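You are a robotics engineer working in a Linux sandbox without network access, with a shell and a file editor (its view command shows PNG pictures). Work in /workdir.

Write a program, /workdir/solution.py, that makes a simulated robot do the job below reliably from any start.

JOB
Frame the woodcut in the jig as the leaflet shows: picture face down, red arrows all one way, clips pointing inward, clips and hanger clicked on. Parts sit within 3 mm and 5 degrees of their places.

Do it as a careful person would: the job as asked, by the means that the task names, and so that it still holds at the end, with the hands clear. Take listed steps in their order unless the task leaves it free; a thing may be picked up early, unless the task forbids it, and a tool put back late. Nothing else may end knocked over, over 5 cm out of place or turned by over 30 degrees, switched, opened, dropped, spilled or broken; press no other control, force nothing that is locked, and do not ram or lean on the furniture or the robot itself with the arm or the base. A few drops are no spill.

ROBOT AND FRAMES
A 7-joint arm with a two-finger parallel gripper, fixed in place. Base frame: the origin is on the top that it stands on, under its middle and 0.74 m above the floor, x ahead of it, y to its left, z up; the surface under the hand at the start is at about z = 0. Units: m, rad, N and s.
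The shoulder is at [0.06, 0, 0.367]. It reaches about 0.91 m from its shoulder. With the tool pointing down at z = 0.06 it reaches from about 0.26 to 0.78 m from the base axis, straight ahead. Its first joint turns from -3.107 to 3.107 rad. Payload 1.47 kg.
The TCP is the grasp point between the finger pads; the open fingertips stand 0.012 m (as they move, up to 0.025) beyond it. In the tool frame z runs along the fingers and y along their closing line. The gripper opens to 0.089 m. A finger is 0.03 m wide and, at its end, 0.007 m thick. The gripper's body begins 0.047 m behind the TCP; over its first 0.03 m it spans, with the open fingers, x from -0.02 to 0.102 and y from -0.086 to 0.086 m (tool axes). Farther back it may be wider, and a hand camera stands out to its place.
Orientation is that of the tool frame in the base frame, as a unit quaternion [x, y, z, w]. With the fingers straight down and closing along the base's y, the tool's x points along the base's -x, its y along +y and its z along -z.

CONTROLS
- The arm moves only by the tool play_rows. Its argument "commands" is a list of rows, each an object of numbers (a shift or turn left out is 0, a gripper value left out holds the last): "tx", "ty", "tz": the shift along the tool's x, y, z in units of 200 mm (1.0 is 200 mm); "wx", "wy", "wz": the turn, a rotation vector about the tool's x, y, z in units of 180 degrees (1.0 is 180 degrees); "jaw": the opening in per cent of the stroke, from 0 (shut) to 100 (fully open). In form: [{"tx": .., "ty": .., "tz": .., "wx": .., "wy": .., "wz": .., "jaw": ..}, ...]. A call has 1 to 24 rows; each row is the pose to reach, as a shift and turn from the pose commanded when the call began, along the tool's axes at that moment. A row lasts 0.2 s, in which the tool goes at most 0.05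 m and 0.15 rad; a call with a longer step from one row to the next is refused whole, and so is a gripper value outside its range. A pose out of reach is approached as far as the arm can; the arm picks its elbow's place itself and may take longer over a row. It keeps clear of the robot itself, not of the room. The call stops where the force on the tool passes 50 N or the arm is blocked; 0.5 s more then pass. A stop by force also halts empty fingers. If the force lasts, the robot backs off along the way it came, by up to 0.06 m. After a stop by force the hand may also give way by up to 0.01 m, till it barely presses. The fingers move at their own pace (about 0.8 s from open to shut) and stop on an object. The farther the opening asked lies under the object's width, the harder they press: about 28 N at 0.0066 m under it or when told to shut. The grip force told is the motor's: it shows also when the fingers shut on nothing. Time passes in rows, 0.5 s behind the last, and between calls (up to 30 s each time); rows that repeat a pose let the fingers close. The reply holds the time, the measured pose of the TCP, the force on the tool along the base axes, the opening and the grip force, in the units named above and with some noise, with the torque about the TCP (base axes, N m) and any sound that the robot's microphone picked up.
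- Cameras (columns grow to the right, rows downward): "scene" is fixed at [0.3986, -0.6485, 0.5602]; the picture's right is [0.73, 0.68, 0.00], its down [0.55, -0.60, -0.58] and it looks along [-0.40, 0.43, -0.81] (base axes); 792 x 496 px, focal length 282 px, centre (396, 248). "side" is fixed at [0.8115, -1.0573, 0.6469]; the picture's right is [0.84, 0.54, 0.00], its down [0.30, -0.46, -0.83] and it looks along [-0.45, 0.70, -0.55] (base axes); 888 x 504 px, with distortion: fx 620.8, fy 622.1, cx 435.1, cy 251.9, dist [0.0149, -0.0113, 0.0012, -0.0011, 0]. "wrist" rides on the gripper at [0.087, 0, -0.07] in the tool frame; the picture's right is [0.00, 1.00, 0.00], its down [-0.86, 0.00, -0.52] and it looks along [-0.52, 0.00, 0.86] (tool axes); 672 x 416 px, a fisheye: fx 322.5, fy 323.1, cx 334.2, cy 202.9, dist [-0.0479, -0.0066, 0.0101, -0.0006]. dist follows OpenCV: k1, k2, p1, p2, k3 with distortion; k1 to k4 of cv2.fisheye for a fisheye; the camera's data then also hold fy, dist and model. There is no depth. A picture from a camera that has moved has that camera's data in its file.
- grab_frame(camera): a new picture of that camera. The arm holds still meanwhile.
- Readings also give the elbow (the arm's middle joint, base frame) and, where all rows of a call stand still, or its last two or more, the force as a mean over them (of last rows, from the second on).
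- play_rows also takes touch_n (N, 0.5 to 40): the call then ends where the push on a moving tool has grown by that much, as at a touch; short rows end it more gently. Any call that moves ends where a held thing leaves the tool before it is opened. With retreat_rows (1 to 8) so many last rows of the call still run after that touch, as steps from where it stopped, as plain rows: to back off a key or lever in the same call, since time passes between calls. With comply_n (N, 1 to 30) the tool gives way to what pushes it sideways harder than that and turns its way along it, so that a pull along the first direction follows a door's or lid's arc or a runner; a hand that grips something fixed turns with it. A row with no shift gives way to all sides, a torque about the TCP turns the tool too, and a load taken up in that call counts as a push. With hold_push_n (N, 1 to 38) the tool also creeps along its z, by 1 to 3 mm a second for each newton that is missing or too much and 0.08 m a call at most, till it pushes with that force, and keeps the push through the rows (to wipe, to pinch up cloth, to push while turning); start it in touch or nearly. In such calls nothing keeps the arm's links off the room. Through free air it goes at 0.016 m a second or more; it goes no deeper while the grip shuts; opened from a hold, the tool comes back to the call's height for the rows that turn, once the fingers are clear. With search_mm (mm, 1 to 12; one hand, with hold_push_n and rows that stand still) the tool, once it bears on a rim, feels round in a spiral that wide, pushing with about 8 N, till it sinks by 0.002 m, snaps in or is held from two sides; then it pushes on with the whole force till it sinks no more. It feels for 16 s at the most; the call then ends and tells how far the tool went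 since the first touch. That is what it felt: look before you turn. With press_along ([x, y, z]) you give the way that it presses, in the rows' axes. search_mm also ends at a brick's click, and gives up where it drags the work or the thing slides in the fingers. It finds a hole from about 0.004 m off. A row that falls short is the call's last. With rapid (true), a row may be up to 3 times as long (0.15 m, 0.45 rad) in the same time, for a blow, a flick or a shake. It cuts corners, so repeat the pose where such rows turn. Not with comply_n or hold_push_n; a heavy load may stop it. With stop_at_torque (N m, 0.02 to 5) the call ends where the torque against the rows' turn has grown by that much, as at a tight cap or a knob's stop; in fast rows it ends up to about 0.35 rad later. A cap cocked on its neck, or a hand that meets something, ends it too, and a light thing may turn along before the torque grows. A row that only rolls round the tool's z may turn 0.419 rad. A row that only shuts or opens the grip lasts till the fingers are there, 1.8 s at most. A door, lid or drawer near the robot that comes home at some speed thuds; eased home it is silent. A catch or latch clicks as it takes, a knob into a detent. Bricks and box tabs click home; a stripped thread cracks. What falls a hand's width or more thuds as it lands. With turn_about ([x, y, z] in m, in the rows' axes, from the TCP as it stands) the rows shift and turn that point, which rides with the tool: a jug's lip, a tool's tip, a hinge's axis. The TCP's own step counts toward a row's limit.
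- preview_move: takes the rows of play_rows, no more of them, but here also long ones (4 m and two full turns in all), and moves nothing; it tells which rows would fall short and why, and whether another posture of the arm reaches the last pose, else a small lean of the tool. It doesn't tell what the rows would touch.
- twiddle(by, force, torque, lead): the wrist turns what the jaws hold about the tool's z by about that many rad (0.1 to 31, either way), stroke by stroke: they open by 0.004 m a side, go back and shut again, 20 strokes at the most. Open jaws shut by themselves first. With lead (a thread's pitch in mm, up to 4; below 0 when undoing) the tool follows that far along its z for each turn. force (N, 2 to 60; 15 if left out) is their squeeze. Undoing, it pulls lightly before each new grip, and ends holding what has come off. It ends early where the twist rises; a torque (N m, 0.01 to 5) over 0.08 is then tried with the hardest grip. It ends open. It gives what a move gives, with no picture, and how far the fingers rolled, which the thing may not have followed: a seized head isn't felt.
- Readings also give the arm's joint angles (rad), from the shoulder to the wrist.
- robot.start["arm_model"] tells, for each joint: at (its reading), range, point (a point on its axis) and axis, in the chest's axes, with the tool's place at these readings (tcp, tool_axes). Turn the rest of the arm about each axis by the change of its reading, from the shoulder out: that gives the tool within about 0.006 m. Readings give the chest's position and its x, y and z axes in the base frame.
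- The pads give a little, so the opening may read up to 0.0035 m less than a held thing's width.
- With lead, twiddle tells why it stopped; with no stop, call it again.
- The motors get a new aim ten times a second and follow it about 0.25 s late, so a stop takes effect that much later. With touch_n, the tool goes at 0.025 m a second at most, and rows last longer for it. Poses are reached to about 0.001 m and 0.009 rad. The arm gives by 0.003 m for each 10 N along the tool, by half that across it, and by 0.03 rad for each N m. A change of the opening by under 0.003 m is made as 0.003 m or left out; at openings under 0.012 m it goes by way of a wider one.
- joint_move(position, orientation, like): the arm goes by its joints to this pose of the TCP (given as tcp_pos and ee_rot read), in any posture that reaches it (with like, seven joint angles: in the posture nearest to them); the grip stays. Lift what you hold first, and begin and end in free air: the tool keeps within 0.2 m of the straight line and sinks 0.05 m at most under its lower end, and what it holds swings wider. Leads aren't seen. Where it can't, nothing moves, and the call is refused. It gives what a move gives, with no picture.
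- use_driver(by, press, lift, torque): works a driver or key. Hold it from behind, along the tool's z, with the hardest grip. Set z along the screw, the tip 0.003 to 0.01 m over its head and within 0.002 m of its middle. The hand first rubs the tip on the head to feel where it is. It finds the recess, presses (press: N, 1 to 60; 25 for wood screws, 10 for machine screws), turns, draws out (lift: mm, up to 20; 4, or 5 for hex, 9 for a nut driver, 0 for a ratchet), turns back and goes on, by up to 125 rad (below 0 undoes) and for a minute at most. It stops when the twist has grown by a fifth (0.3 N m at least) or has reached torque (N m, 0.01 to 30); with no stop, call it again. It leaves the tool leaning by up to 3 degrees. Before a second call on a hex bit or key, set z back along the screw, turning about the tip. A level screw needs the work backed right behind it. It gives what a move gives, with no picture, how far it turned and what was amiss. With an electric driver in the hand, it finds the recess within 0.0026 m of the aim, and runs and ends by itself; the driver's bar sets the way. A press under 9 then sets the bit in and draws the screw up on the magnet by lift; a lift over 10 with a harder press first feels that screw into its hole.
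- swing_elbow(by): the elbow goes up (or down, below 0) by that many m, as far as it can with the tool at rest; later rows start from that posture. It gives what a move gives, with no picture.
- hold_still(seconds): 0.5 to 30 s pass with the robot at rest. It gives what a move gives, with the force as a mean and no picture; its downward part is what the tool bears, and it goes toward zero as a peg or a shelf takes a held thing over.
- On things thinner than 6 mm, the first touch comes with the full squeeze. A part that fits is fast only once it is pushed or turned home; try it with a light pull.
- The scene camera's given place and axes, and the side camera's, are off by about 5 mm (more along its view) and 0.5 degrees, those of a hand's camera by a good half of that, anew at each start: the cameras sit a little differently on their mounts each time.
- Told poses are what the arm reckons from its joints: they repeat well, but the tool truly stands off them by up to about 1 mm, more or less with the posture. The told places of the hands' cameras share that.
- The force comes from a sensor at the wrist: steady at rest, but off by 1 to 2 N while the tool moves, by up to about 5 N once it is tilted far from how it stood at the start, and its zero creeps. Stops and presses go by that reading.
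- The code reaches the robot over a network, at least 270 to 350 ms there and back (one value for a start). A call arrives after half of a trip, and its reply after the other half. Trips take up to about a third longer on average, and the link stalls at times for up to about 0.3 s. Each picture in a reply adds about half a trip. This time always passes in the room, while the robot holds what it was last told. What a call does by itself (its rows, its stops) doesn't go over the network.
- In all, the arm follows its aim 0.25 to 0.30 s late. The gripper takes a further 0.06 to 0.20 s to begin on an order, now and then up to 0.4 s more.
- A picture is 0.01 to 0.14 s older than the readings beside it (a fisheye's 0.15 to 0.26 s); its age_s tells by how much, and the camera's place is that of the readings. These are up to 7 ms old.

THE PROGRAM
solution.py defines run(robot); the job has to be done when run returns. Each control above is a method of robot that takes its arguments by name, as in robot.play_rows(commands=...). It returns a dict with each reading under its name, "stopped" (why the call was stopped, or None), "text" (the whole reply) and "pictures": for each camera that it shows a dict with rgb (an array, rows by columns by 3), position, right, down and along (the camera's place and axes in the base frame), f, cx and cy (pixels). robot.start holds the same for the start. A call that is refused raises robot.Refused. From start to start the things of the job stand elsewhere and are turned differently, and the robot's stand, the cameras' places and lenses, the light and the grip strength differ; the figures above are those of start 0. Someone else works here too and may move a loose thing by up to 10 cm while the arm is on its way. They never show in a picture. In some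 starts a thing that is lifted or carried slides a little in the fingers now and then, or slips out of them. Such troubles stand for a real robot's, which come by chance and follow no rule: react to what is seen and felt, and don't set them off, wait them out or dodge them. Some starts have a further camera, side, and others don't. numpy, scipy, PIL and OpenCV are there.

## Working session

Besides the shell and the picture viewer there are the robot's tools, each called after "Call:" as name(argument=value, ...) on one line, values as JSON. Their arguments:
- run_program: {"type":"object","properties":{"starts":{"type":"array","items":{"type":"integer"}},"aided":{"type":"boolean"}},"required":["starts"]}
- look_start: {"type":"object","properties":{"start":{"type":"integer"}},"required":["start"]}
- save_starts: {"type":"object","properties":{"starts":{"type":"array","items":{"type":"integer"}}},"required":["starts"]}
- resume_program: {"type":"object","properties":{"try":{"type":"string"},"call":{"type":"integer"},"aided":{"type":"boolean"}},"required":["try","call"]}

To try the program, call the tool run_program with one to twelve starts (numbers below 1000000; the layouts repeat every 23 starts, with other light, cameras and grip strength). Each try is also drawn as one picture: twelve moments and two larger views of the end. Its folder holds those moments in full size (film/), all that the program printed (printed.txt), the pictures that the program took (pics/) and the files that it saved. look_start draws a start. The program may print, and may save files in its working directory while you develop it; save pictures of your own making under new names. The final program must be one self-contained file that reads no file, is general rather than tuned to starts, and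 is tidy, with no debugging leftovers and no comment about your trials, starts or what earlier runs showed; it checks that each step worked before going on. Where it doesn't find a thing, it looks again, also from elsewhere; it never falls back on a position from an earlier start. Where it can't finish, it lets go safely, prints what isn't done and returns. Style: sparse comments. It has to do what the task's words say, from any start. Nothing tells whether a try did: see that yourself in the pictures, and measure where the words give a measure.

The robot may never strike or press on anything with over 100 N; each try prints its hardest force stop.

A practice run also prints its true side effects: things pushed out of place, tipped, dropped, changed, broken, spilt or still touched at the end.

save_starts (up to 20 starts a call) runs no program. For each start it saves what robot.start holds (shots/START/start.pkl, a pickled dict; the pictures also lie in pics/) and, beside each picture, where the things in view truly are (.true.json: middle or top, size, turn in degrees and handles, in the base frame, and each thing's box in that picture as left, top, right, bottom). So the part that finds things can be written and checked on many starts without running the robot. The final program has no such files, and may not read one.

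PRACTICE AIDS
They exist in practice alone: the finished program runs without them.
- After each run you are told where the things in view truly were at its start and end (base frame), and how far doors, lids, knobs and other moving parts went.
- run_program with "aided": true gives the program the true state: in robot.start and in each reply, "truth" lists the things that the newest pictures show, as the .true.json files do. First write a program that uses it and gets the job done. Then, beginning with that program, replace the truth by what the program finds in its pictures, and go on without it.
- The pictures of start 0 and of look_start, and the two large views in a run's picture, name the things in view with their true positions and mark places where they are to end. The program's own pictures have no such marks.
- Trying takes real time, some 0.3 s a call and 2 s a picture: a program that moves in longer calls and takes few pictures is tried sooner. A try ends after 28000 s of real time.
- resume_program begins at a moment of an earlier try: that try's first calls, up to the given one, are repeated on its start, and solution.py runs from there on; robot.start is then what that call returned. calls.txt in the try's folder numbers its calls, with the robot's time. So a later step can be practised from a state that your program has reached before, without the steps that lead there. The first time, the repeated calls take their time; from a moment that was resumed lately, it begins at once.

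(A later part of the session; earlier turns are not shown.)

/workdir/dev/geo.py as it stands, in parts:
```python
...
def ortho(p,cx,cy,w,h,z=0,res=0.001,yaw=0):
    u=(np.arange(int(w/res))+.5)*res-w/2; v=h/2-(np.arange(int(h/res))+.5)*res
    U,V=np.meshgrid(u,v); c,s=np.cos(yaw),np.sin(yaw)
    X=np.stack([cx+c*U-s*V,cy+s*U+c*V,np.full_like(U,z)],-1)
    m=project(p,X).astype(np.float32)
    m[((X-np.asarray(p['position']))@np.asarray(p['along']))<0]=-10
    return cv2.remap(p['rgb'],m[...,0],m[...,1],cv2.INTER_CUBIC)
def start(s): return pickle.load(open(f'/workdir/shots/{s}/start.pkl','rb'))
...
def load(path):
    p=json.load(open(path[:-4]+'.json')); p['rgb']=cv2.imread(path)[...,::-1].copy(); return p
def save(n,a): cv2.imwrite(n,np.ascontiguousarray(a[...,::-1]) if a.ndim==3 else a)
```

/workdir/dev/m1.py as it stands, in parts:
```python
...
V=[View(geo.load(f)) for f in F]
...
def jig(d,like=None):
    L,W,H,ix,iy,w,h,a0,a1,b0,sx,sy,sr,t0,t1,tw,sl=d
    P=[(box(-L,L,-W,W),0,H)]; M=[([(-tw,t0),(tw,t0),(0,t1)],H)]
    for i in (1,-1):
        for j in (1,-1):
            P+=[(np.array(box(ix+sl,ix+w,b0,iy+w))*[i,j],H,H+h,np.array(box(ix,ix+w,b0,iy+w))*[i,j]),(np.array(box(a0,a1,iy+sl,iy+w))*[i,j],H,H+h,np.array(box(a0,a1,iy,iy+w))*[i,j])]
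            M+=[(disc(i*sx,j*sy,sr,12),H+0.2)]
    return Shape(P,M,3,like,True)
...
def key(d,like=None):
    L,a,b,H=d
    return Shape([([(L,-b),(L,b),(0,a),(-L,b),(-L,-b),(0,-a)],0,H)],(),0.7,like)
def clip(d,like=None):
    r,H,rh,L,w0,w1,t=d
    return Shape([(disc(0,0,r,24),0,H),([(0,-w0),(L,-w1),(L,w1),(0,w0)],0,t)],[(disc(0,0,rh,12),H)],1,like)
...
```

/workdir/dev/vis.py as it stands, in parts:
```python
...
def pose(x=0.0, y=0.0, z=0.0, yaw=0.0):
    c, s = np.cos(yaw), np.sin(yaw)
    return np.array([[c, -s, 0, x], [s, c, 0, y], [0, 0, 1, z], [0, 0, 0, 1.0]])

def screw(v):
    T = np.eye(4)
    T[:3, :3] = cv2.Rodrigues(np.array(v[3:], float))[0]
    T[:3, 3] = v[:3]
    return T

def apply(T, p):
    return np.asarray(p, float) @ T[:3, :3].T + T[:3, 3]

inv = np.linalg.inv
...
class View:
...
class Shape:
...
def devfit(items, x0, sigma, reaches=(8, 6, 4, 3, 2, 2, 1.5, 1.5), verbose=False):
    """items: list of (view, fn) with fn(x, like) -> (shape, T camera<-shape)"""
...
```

View /workdir/v/a.png

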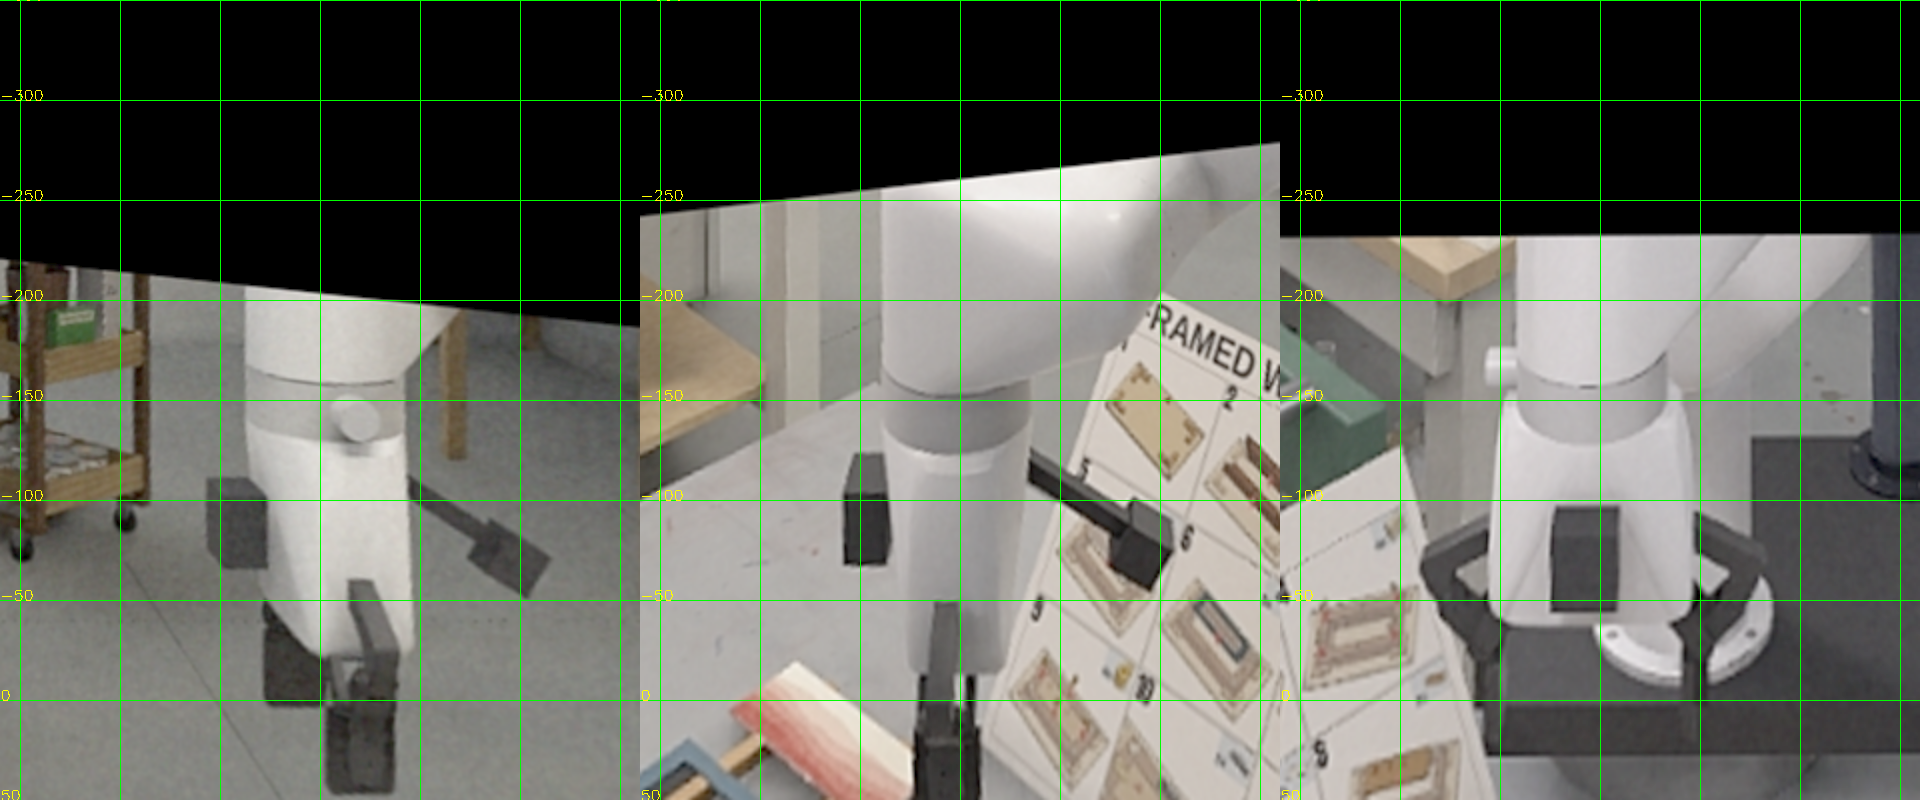

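```bash
cd /workdir/dev; cat > exp_common.py <<'E'
import sys; sys.path.insert(0,'/workdir/dev')
from vis import *
import pickle
np.set_printoptions(precision=4,suppress=True,linewidth=170)
def tool(x,y,z,yaw,tilt=0.0):
    T=np.eye(4); T[:3,:3]=Rot.from_euler('ZY',[yaw,-tilt],degrees=True).as_matrix()@np.diag([-1.0,1,-1]); T[:3,3]=x,y,z; return T
class Chain:
    def __init__(self,s):
        m=s['arm_model']; C=np.array(s['chest axes']).T; o=np.array(s['chest position'])
        self.at=np.array(m['at']); self.lo,self.hi=np.array(m['range']).T
        self.p=np.array(m['point'])@C.T+o; a=np.array(m['axis'])@C.T; self.a=a/np.linalg.norm(a,axis=1,keepdims=True)
        self.T=np.eye(4); self.T[:3,:3]=Rot.from_matrix(C@np.array(m['tool_axes']).T).as_matrix(); self.T[:3,3]=C@m['tcp']+o
        self.K=np.array([np.cross(np.eye(3),v) for v in self.a])
    def links(self,q):
        d=(np.asarray(q)-self.at)[...,None,None]
        R=np.eye(3)+np.sin(d)*self.K+(1-np.cos(d))*(self.K@self.K)
        G=np.zeros(R.shape[:-2]+(4,4)); G[...,:3,:3]=R; G[...,:3,3]=self.p-(R@self.p[...,None])[...,0]; G[...,3,3]=1
        for i in range(1,7): G[...,i,:,:]=G[...,i-1,:,:]@G[...,i,:,:]
        return G
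    def fk(self,q): return self.links(q)[...,6,:,:]@self.T
    def ik(self,T,q,n=40,w=np.array([1,1,.15,1,1,1,1])):
        q=np.array(q,float)
        for _ in range(n):
            G=self.links(q); E=G[...,6,:,:]@self.T
            a=(G[...,:3,:3]@self.a[...,None])[...,0]; p=(G[...,:3,:3]@self.p[...,None])[...,0]+G[...,:3,3]
            J=np.concatenate([np.cross(a,E[...,None,:3,3]-p),0.3*a],-1)
            e=np.concatenate([T[...,:3,3]-E[...,:3,3],0.3*Rot.from_matrix(T[...,:3,:3]@E[...,:3,:3].swapaxes(-1,-2)).as_rotvec()],-1)
            free=w*np.where((q<=self.lo+0.08)|(q>=self.hi-0.08),0.01,1)
            J=J*free[...,None]
            d=free*(J@np.linalg.solve(J.swapaxes(-1,-2)@J+1e-5*np.eye(6),e[...,None]))[...,0]
            q=np.clip(q+d/np.maximum(1,np.abs(d).max(-1,keepdims=True)/0.4),self.lo+0.08,self.hi-0.08)
        return q,np.linalg.norm(e,axis=-1)
    def natural(self,T):
        az=np.arctan2(T[1,3],T[0,3]-0.06)
        seeds=np.array([[az,0.5,0,2,0,0.65,s] for s in (-2,0,2)])
        q,e=self.ik(np.tile(T,(3,1,1)),seeds)
        c=e*1e4+np.abs(q[:,2])+np.abs(q[:,4]); return q[np.argmin(c)],e[np.argmin(c)]
class Arm:
    def __init__(self,robot):
        self.robot=robot; self.r=robot.start; self.log=[]
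        self.chain=Chain(robot.start if 'arm_model' in robot.start else pickle.load(open('/workdir/shots/0/start.pkl','rb')))
    @property
    def T(self):
        T=np.eye(4); T[:3,:3]=Rot.from_quat(self.r['ee_rot']).as_matrix(); T[:3,3]=self.r['tcp_pos']; return T
    def say(self,tag):
        r=self.r; print(tag,r['t'],r['tcp_pos'],r['ee_rot'],'F',r['contact_force'],'M',r['ft_torque'],'o',r['opening'],r['grip_force'],r['stopped'],{k:v for k,v in r.items() if k not in ('stopped','text','t','tcp_pos','ee_rot','contact_force','ft_torque','opening','grip_force','joint angles','elbow',"joints allow a turn about the tool's z of",'chest position','chest axes','truth','pictures','arm_model')})
    def rows(self,rows,**k): self.r=self.robot.play_rows(commands=rows,**k); return self.r
    def go(self,T,step=0.04,jaw=None,**k):
        while True:
            D=inv(self.T)@T; w=Rot.from_matrix(D[:3,:3]).as_rotvec(); t=D[:3,3]
            n=int(max(np.linalg.norm(t)/step,np.linalg.norm(w)/0.14))+1
            rows=[dict(zip(('tx','ty','tz','wx','wy','wz'),(np.r_[t/0.2,w/np.pi]*(i+1)/n).tolist())) for i in range(min(n,24))]
            if jaw is not None:
                for r in rows: r['jaw']=jaw
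            self.rows(rows,**k)
            if n<=24 or self.r['stopped']: return self.r
    def fine(self,T,n=3,tol=0.00025):
        for i in range(n):
            self.go(T)
            if np.linalg.norm(self.T[:3,3]-T[:3,3])<tol: break
    def jump(self,T):
        q,e=self.chain.natural(T)
        self.r=self.robot.joint_move(position=T[:3,3].tolist(),orientation=Rot.from_matrix(T[:3,:3]).as_quat().tolist(),like=q.tolist())
        print('  jump',q.round(2),round(e,5),self.r['joint angles'])
    def jaw(self,mm): return self.rows([{'jaw':float(np.clip(mm/88.7*100,0,100))}])
    def pic(self,tag,cam='wrist'):
        g=self.robot.grab_frame(camera=cam)
        self.log.append((tag,{k:v for k,v in self.r.items() if k!='pictures'},g['pictures'][cam],g.get('truth')))
        return g['pictures'][cam]
    def done(self): pickle.dump(self.log,open('log.pkl','wb'))
def up(T,dz): T=T.copy(); T[2,3]+=dz; return T
E
cat > ../solution.py <<'E'
import sys; sys.path.insert(0,'/workdir/dev')
from exp_common import *
def run(robot):
    a=Arm(robot); x,y=0.299,-0.379
    try:
        a.jump(tool(x,y,0.2,-90)); a.say('j'); a.pic('c'); a.pic('c')
        for z in (0.14,0.07):
            for yaw in ((-90,-180,90,0) if z>0.1 else (0,90,-180,-90)):
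                T=tool(x,y,z,yaw); a.go(T); print(a.r['joint angles'],(a.T[:3,3]-T[:3,3])*1000); a.pic('c')
                if yaw==90: a.pic('c')
        T=a.T
        for k in range(6):
            a.rows([{'tx':0.001}]); print('step',(a.T[:3,3]-T[:3,3])*1000,a.r['contact_force'])
        for k in range(6):
            a.rows([{'tx':-0.001}]); print('step',(a.T[:3,3]-T[:3,3])*1000,a.r['contact_force'])
        for k in range(3):
            a.r=robot.hold_still(seconds=0.5); print('still',(a.T[:3,3]-T[:3,3])*1000,a.r['contact_force'])
        T=tool(x,y,0.045,-90)
        for k in range(4):
            a.go(T); print('fine',(a.T[:3,3]-T[:3,3])*1000,a.r['ee_rot'])
        for j in (100,85,70,50,28,14,0):
            a.rows([{'jaw':j}]); a.say(f'jaw{j}')
            a.go(up(T,-0.03),step=0.002,touch_n=3); a.say('touch')
            a.r=robot.hold_still(seconds=0.5); a.say('hold'); a.pic(f'touch{j}')
            a.rows([{'tz':0.005}]); a.say('+1mm')
            a.go(T); a.say('up')
        print(a.r['text'])
        a.jaw(30); a.go(tool(x,y,0.1,-90)); 
        for t in (20,40,60,75):
            a.go(tool(x,y-0.05,0.11,-90,t)); a.say(f'tilt{t}'); print(a.r['joint angles']); a.pic('tilt')
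        a.pic('side','side'); a.pic('scene','scene')
    finally: a.done()
E
```

```text
(no output)
```

Call:
run_program(starts=[0], aided=true)

```text
start 0: the program ran to its end; ended at 129 s after 94 calls; force stops 0; side effects: none; picture: runs/004_start0/film.png
truly, at the start (base frame, m): long frame rail middle [0.459, -0.29, 0.015], turned 107.0 degrees; long frame rail middle [0.468, -0.629, 0.015], turned -115.0 degrees; short frame rail middle [0.561, -0.071, 0.015], turned -64.0 degrees; short frame rail middle [0.395, 0.033, 0.015], turned 93.0 degrees; dovetail key middle [0.297, -0.044, 0.009], turned -119.0 degrees; dovetail key middle [0.179, -0.282, 0.009], turned 110.0 degrees; dovetail key middle [0.61, -0.269, 0.009], turned 162.0 degrees; dovetail key middle [0.369, -0.121, 0.009], turned 93.0 degrees; acrylic pane middle [0.345, -0.649, 0.014], turned 87.0 degrees; window mount middle [0.255, -0.645, 0.013], turned 87.0 degrees; woodcut card middle [0.165, -0.641, 0.013], turned 87.0 degrees; backing board middle [0.231, -0.147, 0.017], turned 98.0 degrees; frame clip middle [0.392, -0.057, 0.006], turned -169.0 degrees; frame clip middle [0.565, -0.196, 0.006], turned -88.0 degrees; frame clip middle [0.201, -0.456, 0.006], turned -141.0 degrees; frame clip middle [0.367, -0.202, 0.006], turned 107.0 degrees
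truly, at the end (base frame, m): long frame rail middle [0.459, -0.29, 0.015], turned 107.0 degrees; long frame rail middle [0.468, -0.629, 0.015], turned -115.0 degrees; short frame rail middle [0.561, -0.071, 0.015], turned -64.0 degrees; short frame rail middle [0.395, 0.033, 0.015], turned 93.0 degrees; dovetail key middle [0.297, -0.044, 0.009], turned -119.0 degrees; dovetail key middle [0.179, -0.282, 0.009], turned 110.0 degrees; dovetail key middle [0.61, -0.269, 0.009], turned 162.0 degrees; dovetail key middle [0.369, -0.121, 0.009], turned 93.0 degrees; acrylic pane middle [0.345, -0.649, 0.014], turned 87.0 degrees; window mount middle [0.255, -0.645, 0.013], turned 87.0 degrees; woodcut card middle [0.165, -0.641, 0.013], turned 87.0 degrees; backing board middle [0.231, -0.147, 0.017], turned 98.0 degrees; frame clip middle [0.392, -0.057, 0.006], turned -169.0 degrees; frame clip middle [0.565, -0.196, 0.006], turned -88.0 degrees; frame clip middle [0.201, -0.456, 0.006], turned -141.0 degrees; frame clip middle [0.367, -0.202, 0.006], turned 107.0 degrees
0.3788, 0.0344] [0.709, 0.705, 0.0, 0.0] F [0.6, -0.1, 0.5] M [0.02, 0.07, 0.01] o 0.0121 0.2 None {'mean force': [0.52, -0.04, 0.47]}
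+1mm 107.2 [0.2994, -0.3788, 0.0344] [0.709, 0.705, 0.0, 0.0] F [-0.1, 0.7, 2.7] M [0.03, 0.06, 0.01] o 0.0121 0.2 None {}
up 108.3 [0.2977, -0.3785, 0.0435] [0.706, 0.708, 0.0, 0.0] F [0.1, 0.3, -0.3] M [-0.01, 0.02, 0.0] o 0.0121 0.0 None {}
jaw0 109.8 [0.2978, -0.3788, 0.0438] [0.706, 0.708, 0.0, 0.0] F [0.3, -0.2, 0.0] M [0.03, 0.04, 0.0] o 0.0 22.1 None {'mean force': [0.29, -0.15, -0.06]}
touch 112.1 [0.2991, -0.3788, 0.0336] [0.706, 0.708, 0.0, 0.0] F [0.5, 0.2, 0.7] M [0.0, 0.07, 0.0] o 0.0 22.8 stopped in row 8: the force on the tool changed by as much as was asked; the commanded pose now lies on the row's line, as far along as the tool got {'stopped in row 8': "the force on the tool changed by as much as was asked; the commanded pose now lies on the row's line, as far along as the tool got"}
hold 113.5 [0.299, -0.3788, 0.0336] [0.706, 0.708, 0.0, 0.0] F [0.4, 0.2, 0.4] M [-0.02, 0.05, 0.01] o 0.0 22.2 None {'mean force': [0.36, 0.05, 0.37]}
+1mm 115.2 [0.299, -0.3788, 0.0336] [0.706, 0.708, 0.0, 0.0] F [-0.5, 1.1, 2.9] M [-0.01, 0.04, 0.0] o 0.0 23.1 None {}
up 116.3 [0.299, -0.3787, 0.0441] [0.707, 0.708, 0.0, 0.0] F [0.1, -0.2, 0.1] M [0.03, 0.01, 0.0] o 0.0 22.6 None {}
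t: 116.3
tcp_pos: [0.299, -0.3787, 0.0441]
ee_rot: [0.707, 0.708, 0.0, 0.0]
contact_force: [0.1, -0.2, 0.1]
ft_torque: [0.03, 0.01, 0.0]
opening: 0.0
grip_force: 22.6
joint angles: [-1.33, 0.557, 0.271, 2.285, -0.428, 0.346, -2.267]
elbow: [0.121, -0.189, 0.5891]
joints allow a turn about the tool's z of: [6.283, -1.222]
chest position: [-0.0, -0.0001, 0.367]
chest axes: [[1.0, 0.0, 0.0], [0.0, 1.0, 0.0], [0.0, 0.0, 1.0]]
tilt20 120.6 [0.299, -0.4296, 0.1106] [0.699, 0.694, -0.121, 0.12] F [0.4, -0.3, -0.3] M [0.01, 0.07, -0.02] o 0.0301 0.1 None {}
[-1.051, 0.387, -0.056, 2.337, -0.878, 0.175, -1.813]
tilt40 122.8 [0.299, -0.4292, 0.1092] [0.664, 0.666, -0.241, 0.24] F [-0.2, -0.8, 0.1] M [0.03, 0.02, 0.01] o 0.0301 0.1 None {}
[-0.607, 0.436, -0.422, 2.285, -2.103, 0.246, -0.463]
tilt60 124.8 [0.2996, -0.4293, 0.1104] [0.612, 0.612, -0.353, 0.355] F [-0.5, -0.2, -0.2] M [-0.08, 0.0, 0.08] o 0.0301 0.0 None {}
[-0.513, 0.473, -0.325, 2.419, -2.283, 0.754, -0.119]
tilt75 126.8 [0.2989, -0.4283, 0.1101] [0.561, 0.562, -0.429, 0.431] F [0.1, -0.4, 0.1] M [-0.04, 0.04, 0.01] o 0.0301 0.0 None {}
[-0.442, 0.613, -0.267, 2.449, -2.236, 1.127, 0.021]
```

```bash
cd /workdir; cat $(ls -d runs/* | tail -1)/printed.txt | cut -c1-230 | head -75
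```

```text
  jump [-1.01  0.12  0.01  2.3  -0.    0.72 -2.58] 0.0 [-0.951, 0.119, -0.058, 2.3, 0.009, 0.721, -2.59]
j 7.0 [0.2985, -0.3794, 0.1997] [0.706, 0.708, -0.001, 0.002] F [0.1, 0.0, -0.1] M [0.0, 0.01, 0.0] o 0.0887 0.0 None {}
[-0.949, 0.257, -0.056, 2.327, 0.023, 0.562, -2.595] [0.3 0.6 0.7]
[-0.716, 0.271, -0.286, 2.327, 0.152, 0.56, -1.117] [-0.2  0.1 -0.5]
[-0.501, 0.295, -0.494, 2.323, 0.25, 0.571, 0.389] [-0.1  0.   0. ]
[-0.229, 0.363, -0.763, 2.309, 0.449, 0.611, 1.803] [ 0.2  0.2 -0.1]
[-0.374, 0.555, -0.576, 2.274, 0.67, 0.485, 1.653] [ 0.3 -0.1  0.3]
[-0.682, 0.476, -0.288, 2.306, 0.339, 0.396, 0.312] [ 0.   0.1 -0.1]
[-1.03, 0.452, 0.019, 2.32, -0.012, 0.367, -1.005] [0.2 0.3 0.1]
[-1.349, 0.478, 0.304, 2.304, -0.384, 0.401, -2.288] [ 0.5 -0.1  0.4]
step [-0.4 -0.1 -0.1] [0.3, -0.3, 0.1]
step [-1.3  0.4 -0.5] [0.2, -0.1, 0.2]
step [-1.2  0.4 -0.4] [0.2, -0.1, 0.1]
step [-1.2  0.4 -0.4] [0.2, 0.0, 0.0]
step [-1.2  0.4 -0.4] [0.2, 0.2, 0.0]
step [-1.2  0.4 -0.4] [0.0, 0.0, 0.0]
step [-1.2  0.4 -0.4] [0.2, -0.2, 0.0]
step [-1.2  0.4 -0.4] [0.3, -0.1, 0.0]
step [-1.2  0.4 -0.4] [0.1, 0.1, 0.0]
step [-1.2  0.4 -0.4] [0.2, 0.0, 0.0]
step [-1.2  0.4 -0.4] [0.1, 0.0, 0.1]
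step [-1.2  0.4 -0.4] [0.2, 0.0, -0.1]
still [-1.2  0.4 -0.4] [0.2, 0.0, 0.2]
still [-1.2  0.4 -0.4] [0.4, -0.1, 0.1]
still [-1.2  0.4 -0.4] [0.2, -0.1, 0.0]
fine [ 0.1 -0.7  0.4] [0.705, 0.71, 0.002, -0.003]
fine [ 0.3 -0.1 -0.8] [0.708, 0.707, 0.002, 0.001]
fine [-0.4  0.5  0.4] [0.708, 0.706, -0.002, 0.001]
fine [ 0.2 -0.2  0.3] [0.708, 0.706, -0.002, 0.001]
jaw100 59.1 [0.2992, -0.3793, 0.0454] [0.708, 0.706, -0.002, 0.001] F [0.1, 0.0, -0.1] M [0.01, 0.02, 0.0] o 0.0887 0.1 None {'mean force': [0.11, 0.01, -0.1]}
touch 62.9 [0.2994, -0.3789, 0.0215] [0.708, 0.707, 0.001, -0.001] F [-0.4, 0.2, 1.2] M [0.01, -0.03, 0.01] o 0.0887 0.1 stopped in row 15: the force on the tool changed by as much as was asked; the commanded pose now lies on the 
hold 64.3 [0.2995, -0.3789, 0.0215] [0.708, 0.707, 0.001, -0.001] F [-0.4, 0.2, 0.7] M [0.0, -0.04, 0.02] o 0.0887 0.0 None {'mean force': [-0.34, 0.06, 0.74]}
+1mm 65.9 [0.2997, -0.379, 0.0214] [0.708, 0.707, 0.0, 0.0] F [-0.2, 0.5, 2.7] M [0.0, 0.0, 0.02] o 0.0887 0.2 None {}
up 67.2 [0.2979, -0.3785, 0.0437] [0.705, 0.709, 0.001, -0.002] F [0.0, -0.1, 0.1] M [0.02, 0.0, 0.01] o 0.0887 0.0 None {}
jaw85 68.7 [0.298, -0.3785, 0.0435] [0.705, 0.709, 0.001, -0.003] F [-0.1, -0.1, 0.0] M [0.02, -0.01, 0.0] o 0.076 0.2 None {'mean force': [0.06, -0.08, 0.01]}
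touch 71.8 [0.2995, -0.3797, 0.0261] [0.706, 0.708, 0.001, 0.0] F [0.1, 0.1, 0.7] M [-0.01, 0.04, 0.0] o 0.076 0.5 stopped in row 12: the force on the tool changed by as much as was asked; the commanded pose now lies on the row's 
hold 73.2 [0.2994, -0.3795, 0.0261] [0.706, 0.708, 0.001, 0.0] F [0.0, -0.1, 0.1] M [0.01, 0.0, 0.0] o 0.076 0.2 None {'mean force': [0.0, 0.04, 0.19]}
+1mm 74.9 [0.2996, -0.3796, 0.026] [0.707, 0.708, 0.0, 0.0] F [-0.3, 0.8, 2.6] M [-0.01, 0.01, -0.02] o 0.076 1.1 None {}
up 76.2 [0.2981, -0.3785, 0.0438] [0.706, 0.708, 0.001, 0.0] F [0.2, -0.1, 0.1] M [0.03, 0.05, 0.0] o 0.076 0.0 None {}
jaw70 77.6 [0.2981, -0.3787, 0.0438] [0.706, 0.708, 0.001, 0.0] F [0.2, 0.1, -0.1] M [0.0, 0.04, 0.0] o 0.0619 0.0 None {'mean force': [0.19, -0.1, -0.03]}
touch 80.4 [0.2994, -0.3785, 0.0301] [0.707, 0.708, 0.001, 0.0] F [-0.2, 0.0, 0.7] M [0.01, 0.01, -0.01] o 0.0619 0.2 stopped in row 10: the force on the tool changed by as much as was asked; the commanded pose now lies on the row
hold 81.8 [0.2993, -0.3785, 0.0301] [0.706, 0.708, 0.001, 0.0] F [0.1, -0.1, 0.4] M [-0.02, 0.02, 0.01] o 0.0619 0.4 None {'mean force': [-0.03, -0.16, 0.42]}
+1mm 83.5 [0.2993, -0.3789, 0.03] [0.708, 0.706, 0.0, 0.0] F [0.8, 1.3, 2.7] M [-0.01, 0.04, -0.01] o 0.0619 0.1 None {}
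up 84.5 [0.2979, -0.3786, 0.0433] [0.709, 0.705, 0.001, 0.0] F [0.3, 0.1, -0.3] M [-0.01, 0.05, 0.0] o 0.0619 0.1 None {}
jaw50 86.1 [0.2988, -0.3786, 0.0443] [0.707, 0.708, 0.0, 0.001] F [0.1, 0.0, -0.2] M [0.0, 0.01, 0.0] o 0.0439 0.1 None {'mean force': [0.03, 0.05, -0.18]}
touch 88.4 [0.2981, -0.3792, 0.033] [0.707, 0.708, 0.0, 0.001] F [0.5, 0.0, 0.5] M [0.01, 0.04, 0.0] o 0.0439 0.0 stopped in row 7: the force on the tool changed by as much as was asked; the commanded pose now lies on the row's li
hold 89.8 [0.2988, -0.3786, 0.0332] [0.707, 0.708, 0.0, 0.001] F [0.3, -0.1, 0.1] M [0.01, 0.06, 0.01] o 0.0439 0.0 None {'mean force': [0.36, -0.17, 0.31]}
+1mm 91.4 [0.299, -0.3787, 0.0331] [0.707, 0.708, 0.0, 0.0] F [-0.1, 1.0, 2.7] M [0.01, 0.07, -0.01] o 0.0439 0.8 None {}
up 92.6 [0.2986, -0.3792, 0.0436] [0.707, 0.708, 0.0, 0.001] F [0.2, 0.0, 0.1] M [0.0, 0.04, 0.0] o 0.0439 0.1 None {}
jaw28 94.1 [0.2987, -0.3794, 0.0437] [0.707, 0.708, 0.0, 0.001] F [0.1, -0.1, 0.0] M [0.01, 0.02, 0.0] o 0.0248 0.0 None {'mean force': [0.2, -0.1, -0.01]}
touch 96.3 [0.299, -0.3793, 0.0346] [0.707, 0.708, 0.0, 0.001] F [0.3, 0.0, 0.6] M [0.02, 0.04, 0.0] o 0.0248 0.1 stopped in row 7: the force on the tool changed by as much as was asked; the commanded pose now lies on the row's li
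hold 97.8 [0.2989, -0.3793, 0.0347] [0.707, 0.708, 0.0, 0.001] F [0.4, -0.2, 0.2] M [0.04, 0.05, 0.0] o 0.0248 0.1 None {'mean force': [0.4, -0.04, 0.34]}
+1mm 99.4 [0.299, -0.3793, 0.0346] [0.707, 0.708, -0.001, 0.001] F [0.1, 0.8, 2.7] M [0.04, 0.1, 0.0] o 0.0252 0.2 None {}
up 100.5 [0.2985, -0.3787, 0.0434] [0.71, 0.705, 0.0, 0.0] F [0.4, -0.3, 0.0] M [0.04, 0.07, 0.01] o 0.0248 0.1 None {}
jaw14 101.8 [0.2986, -0.3788, 0.0434] [0.71, 0.705, 0.0, 0.0] F [0.2, -0.2, 0.2] M [0.04, 0.03, 0.01] o 0.0121 0.1 None {'mean force': [0.31, -0.19, 0.14]}
touch 104.1 [0.2994, -0.3788, 0.0344] [0.709, 0.705, 0.0, 0.0] F [0.3, 0.0, 0.6] M [0.04, 0.06, 0.0] o 0.0121 0.1 stopped in row 7: the force on the tool changed by as much as was asked; the commanded pose now lies on the row's li
hold 105.5 [0.2993, -0.3788, 0.0344] [0.709, 0.705, 0.0, 0.0] F [0.6, -0.1, 0.5] M [0.02, 0.07, 0.01] o 0.0121 0.2 None {'mean force': [0.52, -0.04, 0.47]}
+1mm 107.2 [0.2994, -0.3788, 0.0344] [0.709, 0.705, 0.0, 0.0] F [-0.1, 0.7, 2.7] M [0.03, 0.06, 0.01] o 0.0121 0.2 None {}
up 108.3 [0.2977, -0.3785, 0.0435] [0.706, 0.708, 0.0, 0.0] F [0.1, 0.3, -0.3] M [-0.01, 0.02, 0.0] o 0.0121 0.0 None {}
jaw0 109.8 [0.2978, -0.3788, 0.0438] [0.706, 0.708, 0.0, 0.0] F [0.3, -0.2, 0.0] M [0.03, 0.04, 0.0] o 0.0 22.1 None {'mean force': [0.29, -0.15, -0.06]}
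touch 112.1 [0.2991, -0.3788, 0.0336] [0.706, 0.708, 0.0, 0.0] F [0.5, 0.2, 0.7] M [0.0, 0.07, 0.0] o 0.0 22.8 stopped in row 8: the force on the tool changed by as much as was asked; the commanded pose now lies on the row's line,
hold 113.5 [0.299, -0.3788, 0.0336] [0.706, 0.708, 0.0, 0.0] F [0.4, 0.2, 0.4] M [-0.02, 0.05, 0.01] o 0.0 22.2 None {'mean force': [0.36, 0.05, 0.37]}
+1mm 115.2 [0.299, -0.3788, 0.0336] [0.706, 0.708, 0.0, 0.0] F [-0.5, 1.1, 2.9] M [-0.01, 0.04, 0.0] o 0.0 23.1 None {}
up 116.3 [0.299, -0.3787, 0.0441] [0.707, 0.708, 0.0, 0.0] F [0.1, -0.2, 0.1] M [0.03, 0.01, 0.0] o 0.0 22.6 None {}
t: 116.3
tcp_pos: [0.299, -0.3787, 0.0441]
ee_rot: [0.707, 0.708, 0.0, 0.0]
contact_force: [0.1, -0.2, 0.1]
ft_torque: [0.03, 0.01, 0.0]
opening: 0.0
grip_force: 22.6
joint angles: [-1.33, 0.557, 0.271, 2.285, -0.428, 0.346, -2.267]
elbow: [0.121, -0.189, 0.5891]
joints allow a turn about the tool's z of: [6.283, -1.222]
chest position: [-0.0, -0.0001, 0.367]
```

```bash
cd /workdir/dev; cat > m4.py <<'E'
from m1 import *
import pickle
L=pickle.load(open('../runs/004_start0/log.pkl','rb'))
W=[View(l[2]) for l in L if l[0] not in('side','scene')]
for v in W: v.valid=valid
X=np.load('x003.npy')
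idx=list(range(12))
def item(v): return (v,lambda x,like:(jig(x[10:],like),inv(v.told@screw(x[:6]))@pose(*x[6:10])))
its=[item(W[i]) for i in idx]
x,sd=devfit(its,X,np.r_[[.003]*3,[.006]*3,.005,.005,.00001,.02,np.ones(17)*1],reaches=(4,3,2,2,1.5),verbose=True)
print(x[:10]*1000,sd[:10]*1000); print(x[10:]); np.save('x004.npy',x)
J=jig(x[10:])
for l,v in zip(L,W):
    y,sd=devfit([(v,lambda y,like:(J,inv(v.told@screw(x[:6]))@pose(*x[6:10])@screw(y)))],np.zeros(6),[.002]*3+[.01]*3,reaches=(4,3,2,1.5))
    T=np.eye(4); T[:3,:3]=Rot.from_quat(l[1]['ee_rot']).as_matrix(); T[:3,3]=l[1]['tcp_pos']; m=inv(T)@v.told
    print(l[0],y*1000,'|',m[:3,3]*1000,Rot.from_matrix(m[:3,:3]).as_rotvec()*1000,l[2]['age_s'])
geo.save('../v/a.png',np.vstack([np.hstack([((W[i].rgb/255)**0.5*255).astype(np.uint8) for i in r]) for r in ((12,14,15),(16,18,22))]))
E
python3 m4.py
```

```text
  n 556 med 0.17;  n 555 med 0.18;  n 549 med 0.18;  n 781 med 0.3;  n 539 med 0.22;  n 534 med 0.19;  n 804 med 0.23;  n 601 med 0.23;  n 453 med 0.26;  n 450 med 0.17;  n 616 med 0.37;  n 461 med 0.18;
[  -1.54    3.73   -2.56   -5.22    7.44   -3.16  299.16 -379.19    0.01 1571.56] [0.43 0.31 0.54 0.17 2.6  4.25 0.01 0.01 0.01 4.97]
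[124.3   79.55   8.68  97.44  52.52  11.92   9.05  69.39  97.47  24.5  117.04  71.94   3.82  61.25  76.76   7.78   1.81]
c [ 0.04  0.    0.03  1.78 -1.1   0.32] | [ 87.51  -1.05 -70.27] [-424.44 -425.57 1529.06] 0.227
c [-0.04  0.08 -0.06  2.41 -0.9   0.25] | [ 87.51  -0.95 -70.27] [-424.54 -425.69 1529.09] 0.253
c [ 0.09  0.09 -0.03  0.85  0.35  0.33] | [ 88.2   -1.35 -69.37] [-426.02 -425.76 1530.06] 0.221
c [-0.11 -0.24  0.39  0.81  2.36  1.38] | [ 85.92  -1.22 -69.98] [-428.12 -425.99 1529.04] 0.225
c [ 0.   -0.05 -0.16 -2.04  0.55  1.1 ] | [ 85.8    0.59 -69.76] [-426.04 -425.45 1527.32] 0.234
c [ 0.07 -0.08 -0.15 -1.81  0.69  0.44] | [ 85.8    0.49 -69.76] [-426.08 -425.34 1526.72] 0.25
c [ 0.19 -0.14  0.11  0.01  0.2   0.23] | [ 87.16   1.02 -69.87] [-426.88 -426.23 1530.52] 0.234
c [ 0.11  0.28  0.14 -0.47  0.57  0.09] | [ 88.1    1.4  -69.59] [-425.08 -427.73 1529.48] 0.229
c [ 0.01  0.09 -0.03  0.57 -0.47 -1.63] | [ 86.1    1.44 -69.68] [-425.95 -426.18 1531.88] 0.252
c [ 0.03 -0.04 -0.02  0.95 -0.1  -0.18] | [ 86.09   1.54 -69.68] [-425.74 -426.32 1532.4 ] 0.221
c [-0.1  -0.06  0.13 -0.84  3.19 -1.01] | [ 85.12  -0.13 -69.59] [-426.91 -426.99 1532.84] 0.244
c [-0.09  0.07 -0.08  0.16  0.65 -0.57] | [ 87.21  -1.14 -69.71] [-424.96 -426.57 1533.09] 0.241
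touch100 [-0.09 -0.17  0.   -0.5   0.41  0.01] | [ 87.7   -0.82 -70.05] [-425.82 -428.   1529.1 ] 0.231
touch85 [-0.13 -0.15  0.21 -0.73  0.65  0.52] | [ 87.6   -0.85 -70.48] [-425.36 -426.34 1529.32] 0.243
touch70 [-0.12 -0.08 -0.23 -0.21  0.6  -0.02] | [ 87.4   -0.95 -69.68] [-425.21 -426.92 1529.38] 0.241
touch50 [ 0.05 -0.14 -0.15  0.48  0.6   0.74] | [ 87.8   -1.18 -69.73] [-425.35 -426.13 1528.21] 0.251
touch28 [-0.15 -0.1  -0.02 -0.43 -0.25  0.4 ] | [ 87.5   -0.98 -69.83] [-425.61 -425.81 1528.87] 0.243
touch14 [-0.02 -0.06  0.04 -1.35  1.05  0.65] | [ 87.6  -1.1 -70.1] [-426.17 -426.64 1529.52] 0.23
touch0 [-0.22  0.1  -0.01 -1.38  0.84  0.12] | [ 87.4   -1.15 -70.  ] [-426.13 -426.84 1529.69] 0.246
tilt [-0.23 -0.35 -0.    1.25  0.28  0.21] | [ 87.63  -0.77 -70.12] [-423.47 -426.47 1527.79] 0.242
tilt [-0.38  0.02  0.1  -0.63  0.31 -0.06] | [ 87.41  -1.25 -70.53] [-427.33 -429.17 1526.98] 0.237
tilt [-0.57  0.39  0.12  0.95  0.02 -1.31] | [ 87.47  -1.75 -71.05] [-424.33 -425.57 1527.27] 0.238
tilt [-0.86  0.03  0.46  2.89  1.29 -3.18] | [ 87.    -1.13 -70.56] [-425.4  -428.36 1527.69] 0.227
```

View /workdir/v/a.png

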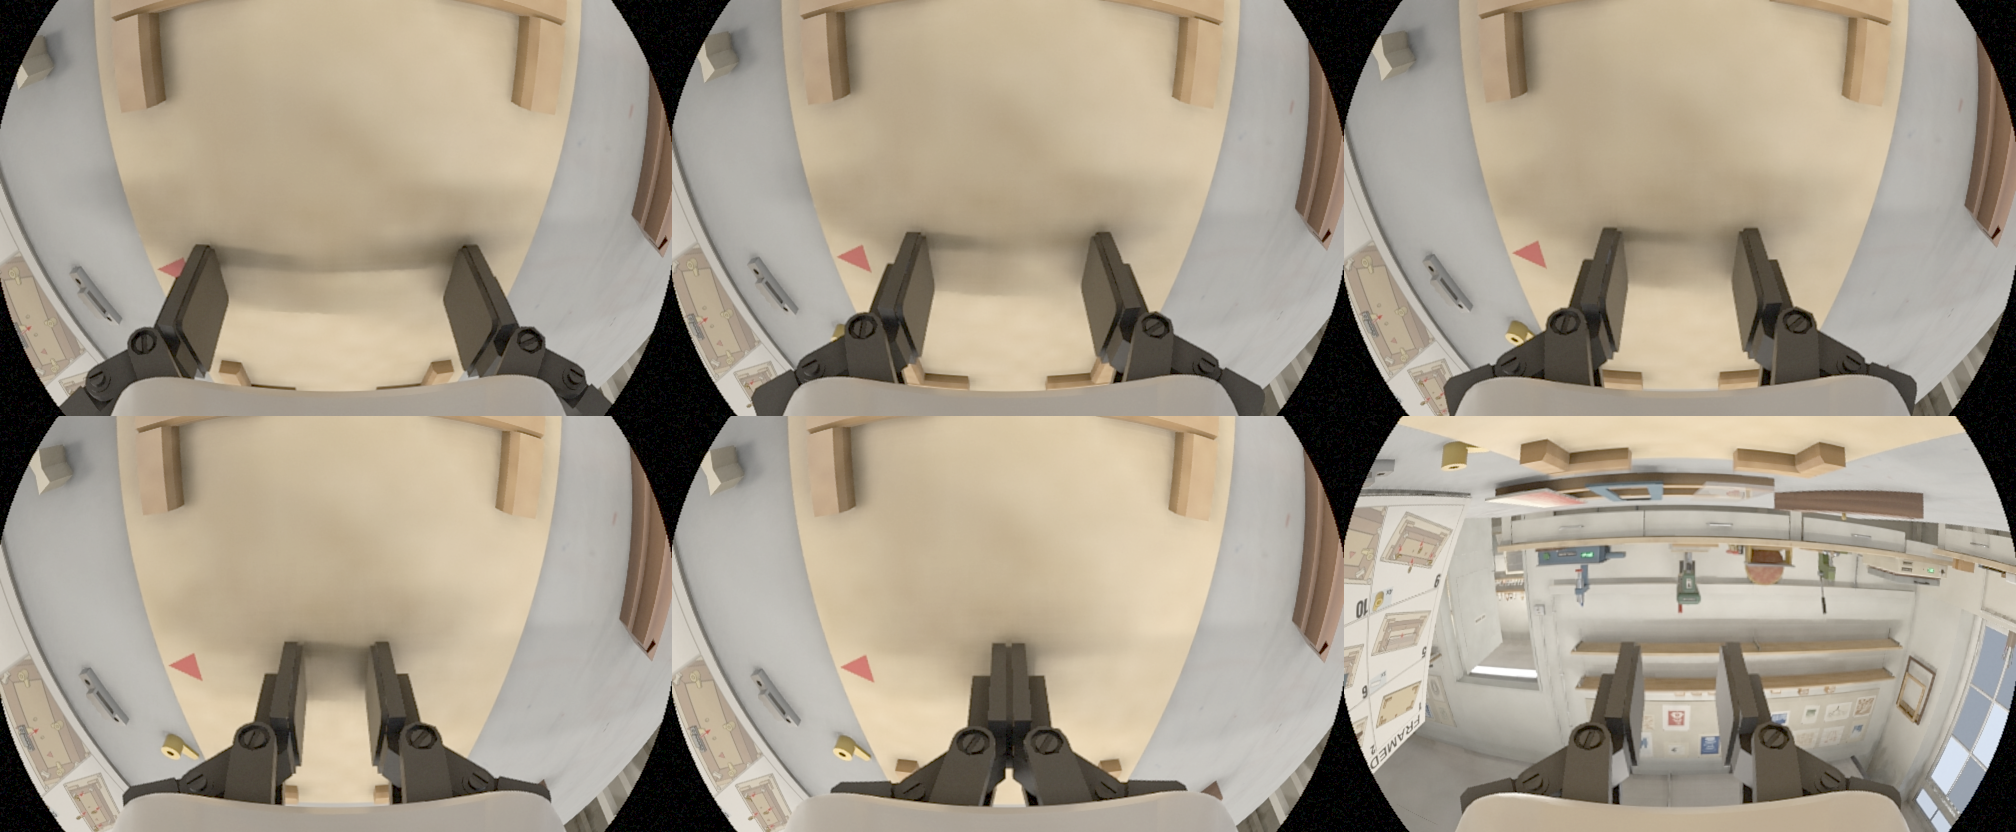

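```bash
cd /workdir/dev; cat > m5.py <<'E'
from m1 import *
import pickle,re
txt=open('../runs/003_start0/printed.txt').read()
tc=[np.array(eval(m)) for m in re.findall(r'^\w+ \[[^\]]*\] [\d.]+ (\[[^\]]*\])',txt,re.M)]
print(len(tc),len(V))
L=pickle.load(open('../runs/004_start0/log.pkl','rb'))
W=[View(l[2]) for l in L if l[0] not in('side','scene')]
for v in W: v.valid=valid
tw=[np.array(l[1]['tcp_pos']) for l in L]
X=np.load('x004.npy')
c=np.mean([apply(inv(v.told),t) for v,t in zip(W[2:12],tw[2:12])],0); print(c*1000)
for v,t in zip(V,tc): print((apply(v.told,c)-t)*1000,end=' ')
print()
for mode in (0,1):
    if mode:
        for v,t in list(zip(V,tc))+list(zip(W,tw)): v.told[:3,3]+=t-apply(v.told,c)
    J=jig(X[10:])
    def item(v): return (v,lambda x,like:(J,inv(v.told@screw(x[:6]))@pose(*x[6:10])))
    x,sd=devfit([item(v) for v in W[:12]],X[:10],np.r_[[.003]*3,[.006]*3,.005,.005,.001,.02],reaches=(6,4,3,2,2,1.5))
    print(x*1000); M=screw(x[:6])
    for name,S,p0,idx in [('jig',J,x[6:10],(0,1,8,9,10,13,14,24,25)),('key',key([8.4,2.85,4.9,17]),(.61,-.269,0,np.radians(162)),[23,22,21,17,18,20]),('clip',clip([6.5,11,2.4,19,5.3,2.9,2.3]),(.5585,-.196,0,.03),[21,22,17,18,19,23])]:
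        o=[]
        for i in idx:
            v=V[i]; y,sd=devfit([(v,lambda y,like:(S,inv(v.told@M)@pose(*y)))],p0,[.002,.002,0.002*(name=='jig'),.03],reaches=(6,4,3,2,1.5)); o.append(y*1000)
        print(name,np.mean(o,0),np.std(o,0))
E
python3 m5.py
```

```text
26 26
[ -0.14  38.01 104.42]
[-1.28  1.25  0.48] [-1.02  1.07  0.11] [-0.97  1.19  0.24] [-0.8   1.24  0.36] [-0.98  2.01  0.1 ] [-1.25  1.05  0.28] [-1.06  1.47  0.22] [-0.76  1.66  1.32] [-0.93  1.58  0.35] [-1.25  1.02  0.39] [-0.78  0.9   0.43] [-1.58  1.24  0.19] [-1.2   0.38  0.94] [-1.07  0.86  0.22] [-1.16  1.13 -0.26] [-0.75  0.91  0.11] [-1.45  0.35  0.21] [-1.36  0.81  0.32] [-0.74  0.48  0.06] [-1.04  1.04  0.42] [-1.43  1.3   0.18] [-1.25  1.17  0.45] [-0.93  0.85  1.19] [-1.27  0.99 -0.09] [-0.71  0.72  0.54] [-0.92  0.93  0.17] 
[  -1.69    3.99   -2.99   -5.22    8.33   -4.59  299.17 -379.19    0.51 1573.23]
jig [ 299.4  -378.93    0.75 1573.77] [0.65 0.31 0.25 0.9 ]
key [ 609.38 -268.47    0.   2833.2 ] [0.43 0.95 0.   6.81]
clip [ 558.09 -195.98    0.     31.56] [ 0.36  0.73  0.   13.76]
[  -1.15    2.91   -1.86   -6.39    3.9     0.39  300.16 -380.14   -0.96 1567.23]
jig [ 300.09 -379.92   -0.96 1567.81] [0.55 0.58 0.3  0.59]
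key [ 608.86 -267.52    0.   2823.49] [0.79 0.68 0.   7.53]
clip [ 558.41 -195.63    0.     22.08] [ 0.76  0.83  0.   12.24]
```

```bash
cd /workdir/dev; cat > m6.py <<'E'
exec(open('m2.py').read().split("o=[]")[0])
def rack(d,like=None):
    L,W,z,t,wl,ww,s0,s1,y0,y1,c0,c1,p=d
    P=[(box(-L,L,-W,W),z,z+t),(box(-L,L,p-W,p+W),z,z+t),(box(-L,L,-p-W,-p+W),z,z+t+.5),(box(s0,s1,y0,y1),0,z),(box(-s1,-s0,y0,y1),0,z)]
    return Shape(P,[(box(-wl,wl,-ww,ww),z+t)],2,like)
o=run('rack',rack,[74,29,12.3,2.3,58,16,29,41,-126,126,0,0,90],(.2545,-.6445,87),[11,12,10],sig=2)
geo.save('../v/a.png',np.hstack(o[:2]+[cv2.resize(geo.ortho(V[25].pic,.231,-.147,.18,.099,z=0.012,res=0.0003,yaw=np.radians(98)),(600,330))]))
import pickle
L=pickle.load(open('../runs/004_start0/log.pkl','rb'))
ims=[]
for i in (12,15,18):
    a=L[i][2]['rgb']; x0={12:110,15:190,18:270}[i]
    ims.append(cv2.resize(((a[215:385,x0:x0+130]/255.)**0.4*330).clip(0,255).astype(np.uint8),None,fx=4.6,fy=4.6,interpolation=cv2.INTER_CUBIC))
geo.save('../v/b.png',np.hstack(ims))
E
python3 m6.py
```

```text
  n 968 med 0.22;  n 1057 med 0.34;  n 906 med 0.33;
rack [ 254.19 -644.74    1.25] 87.45696333941547 [ 0.04 -0.53  0.27  0.94 -0.32 -0.41]
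    [  74.48   29.24   10.87    2.08   60.2    17.03   33.38   41.87 -124.79  124.97    0.      0.     90.48]
    [0.15 0.06 0.13 0.07 0.14 0.05 0.12 0.12 0.29 0.26 2.   2.   0.17]
```

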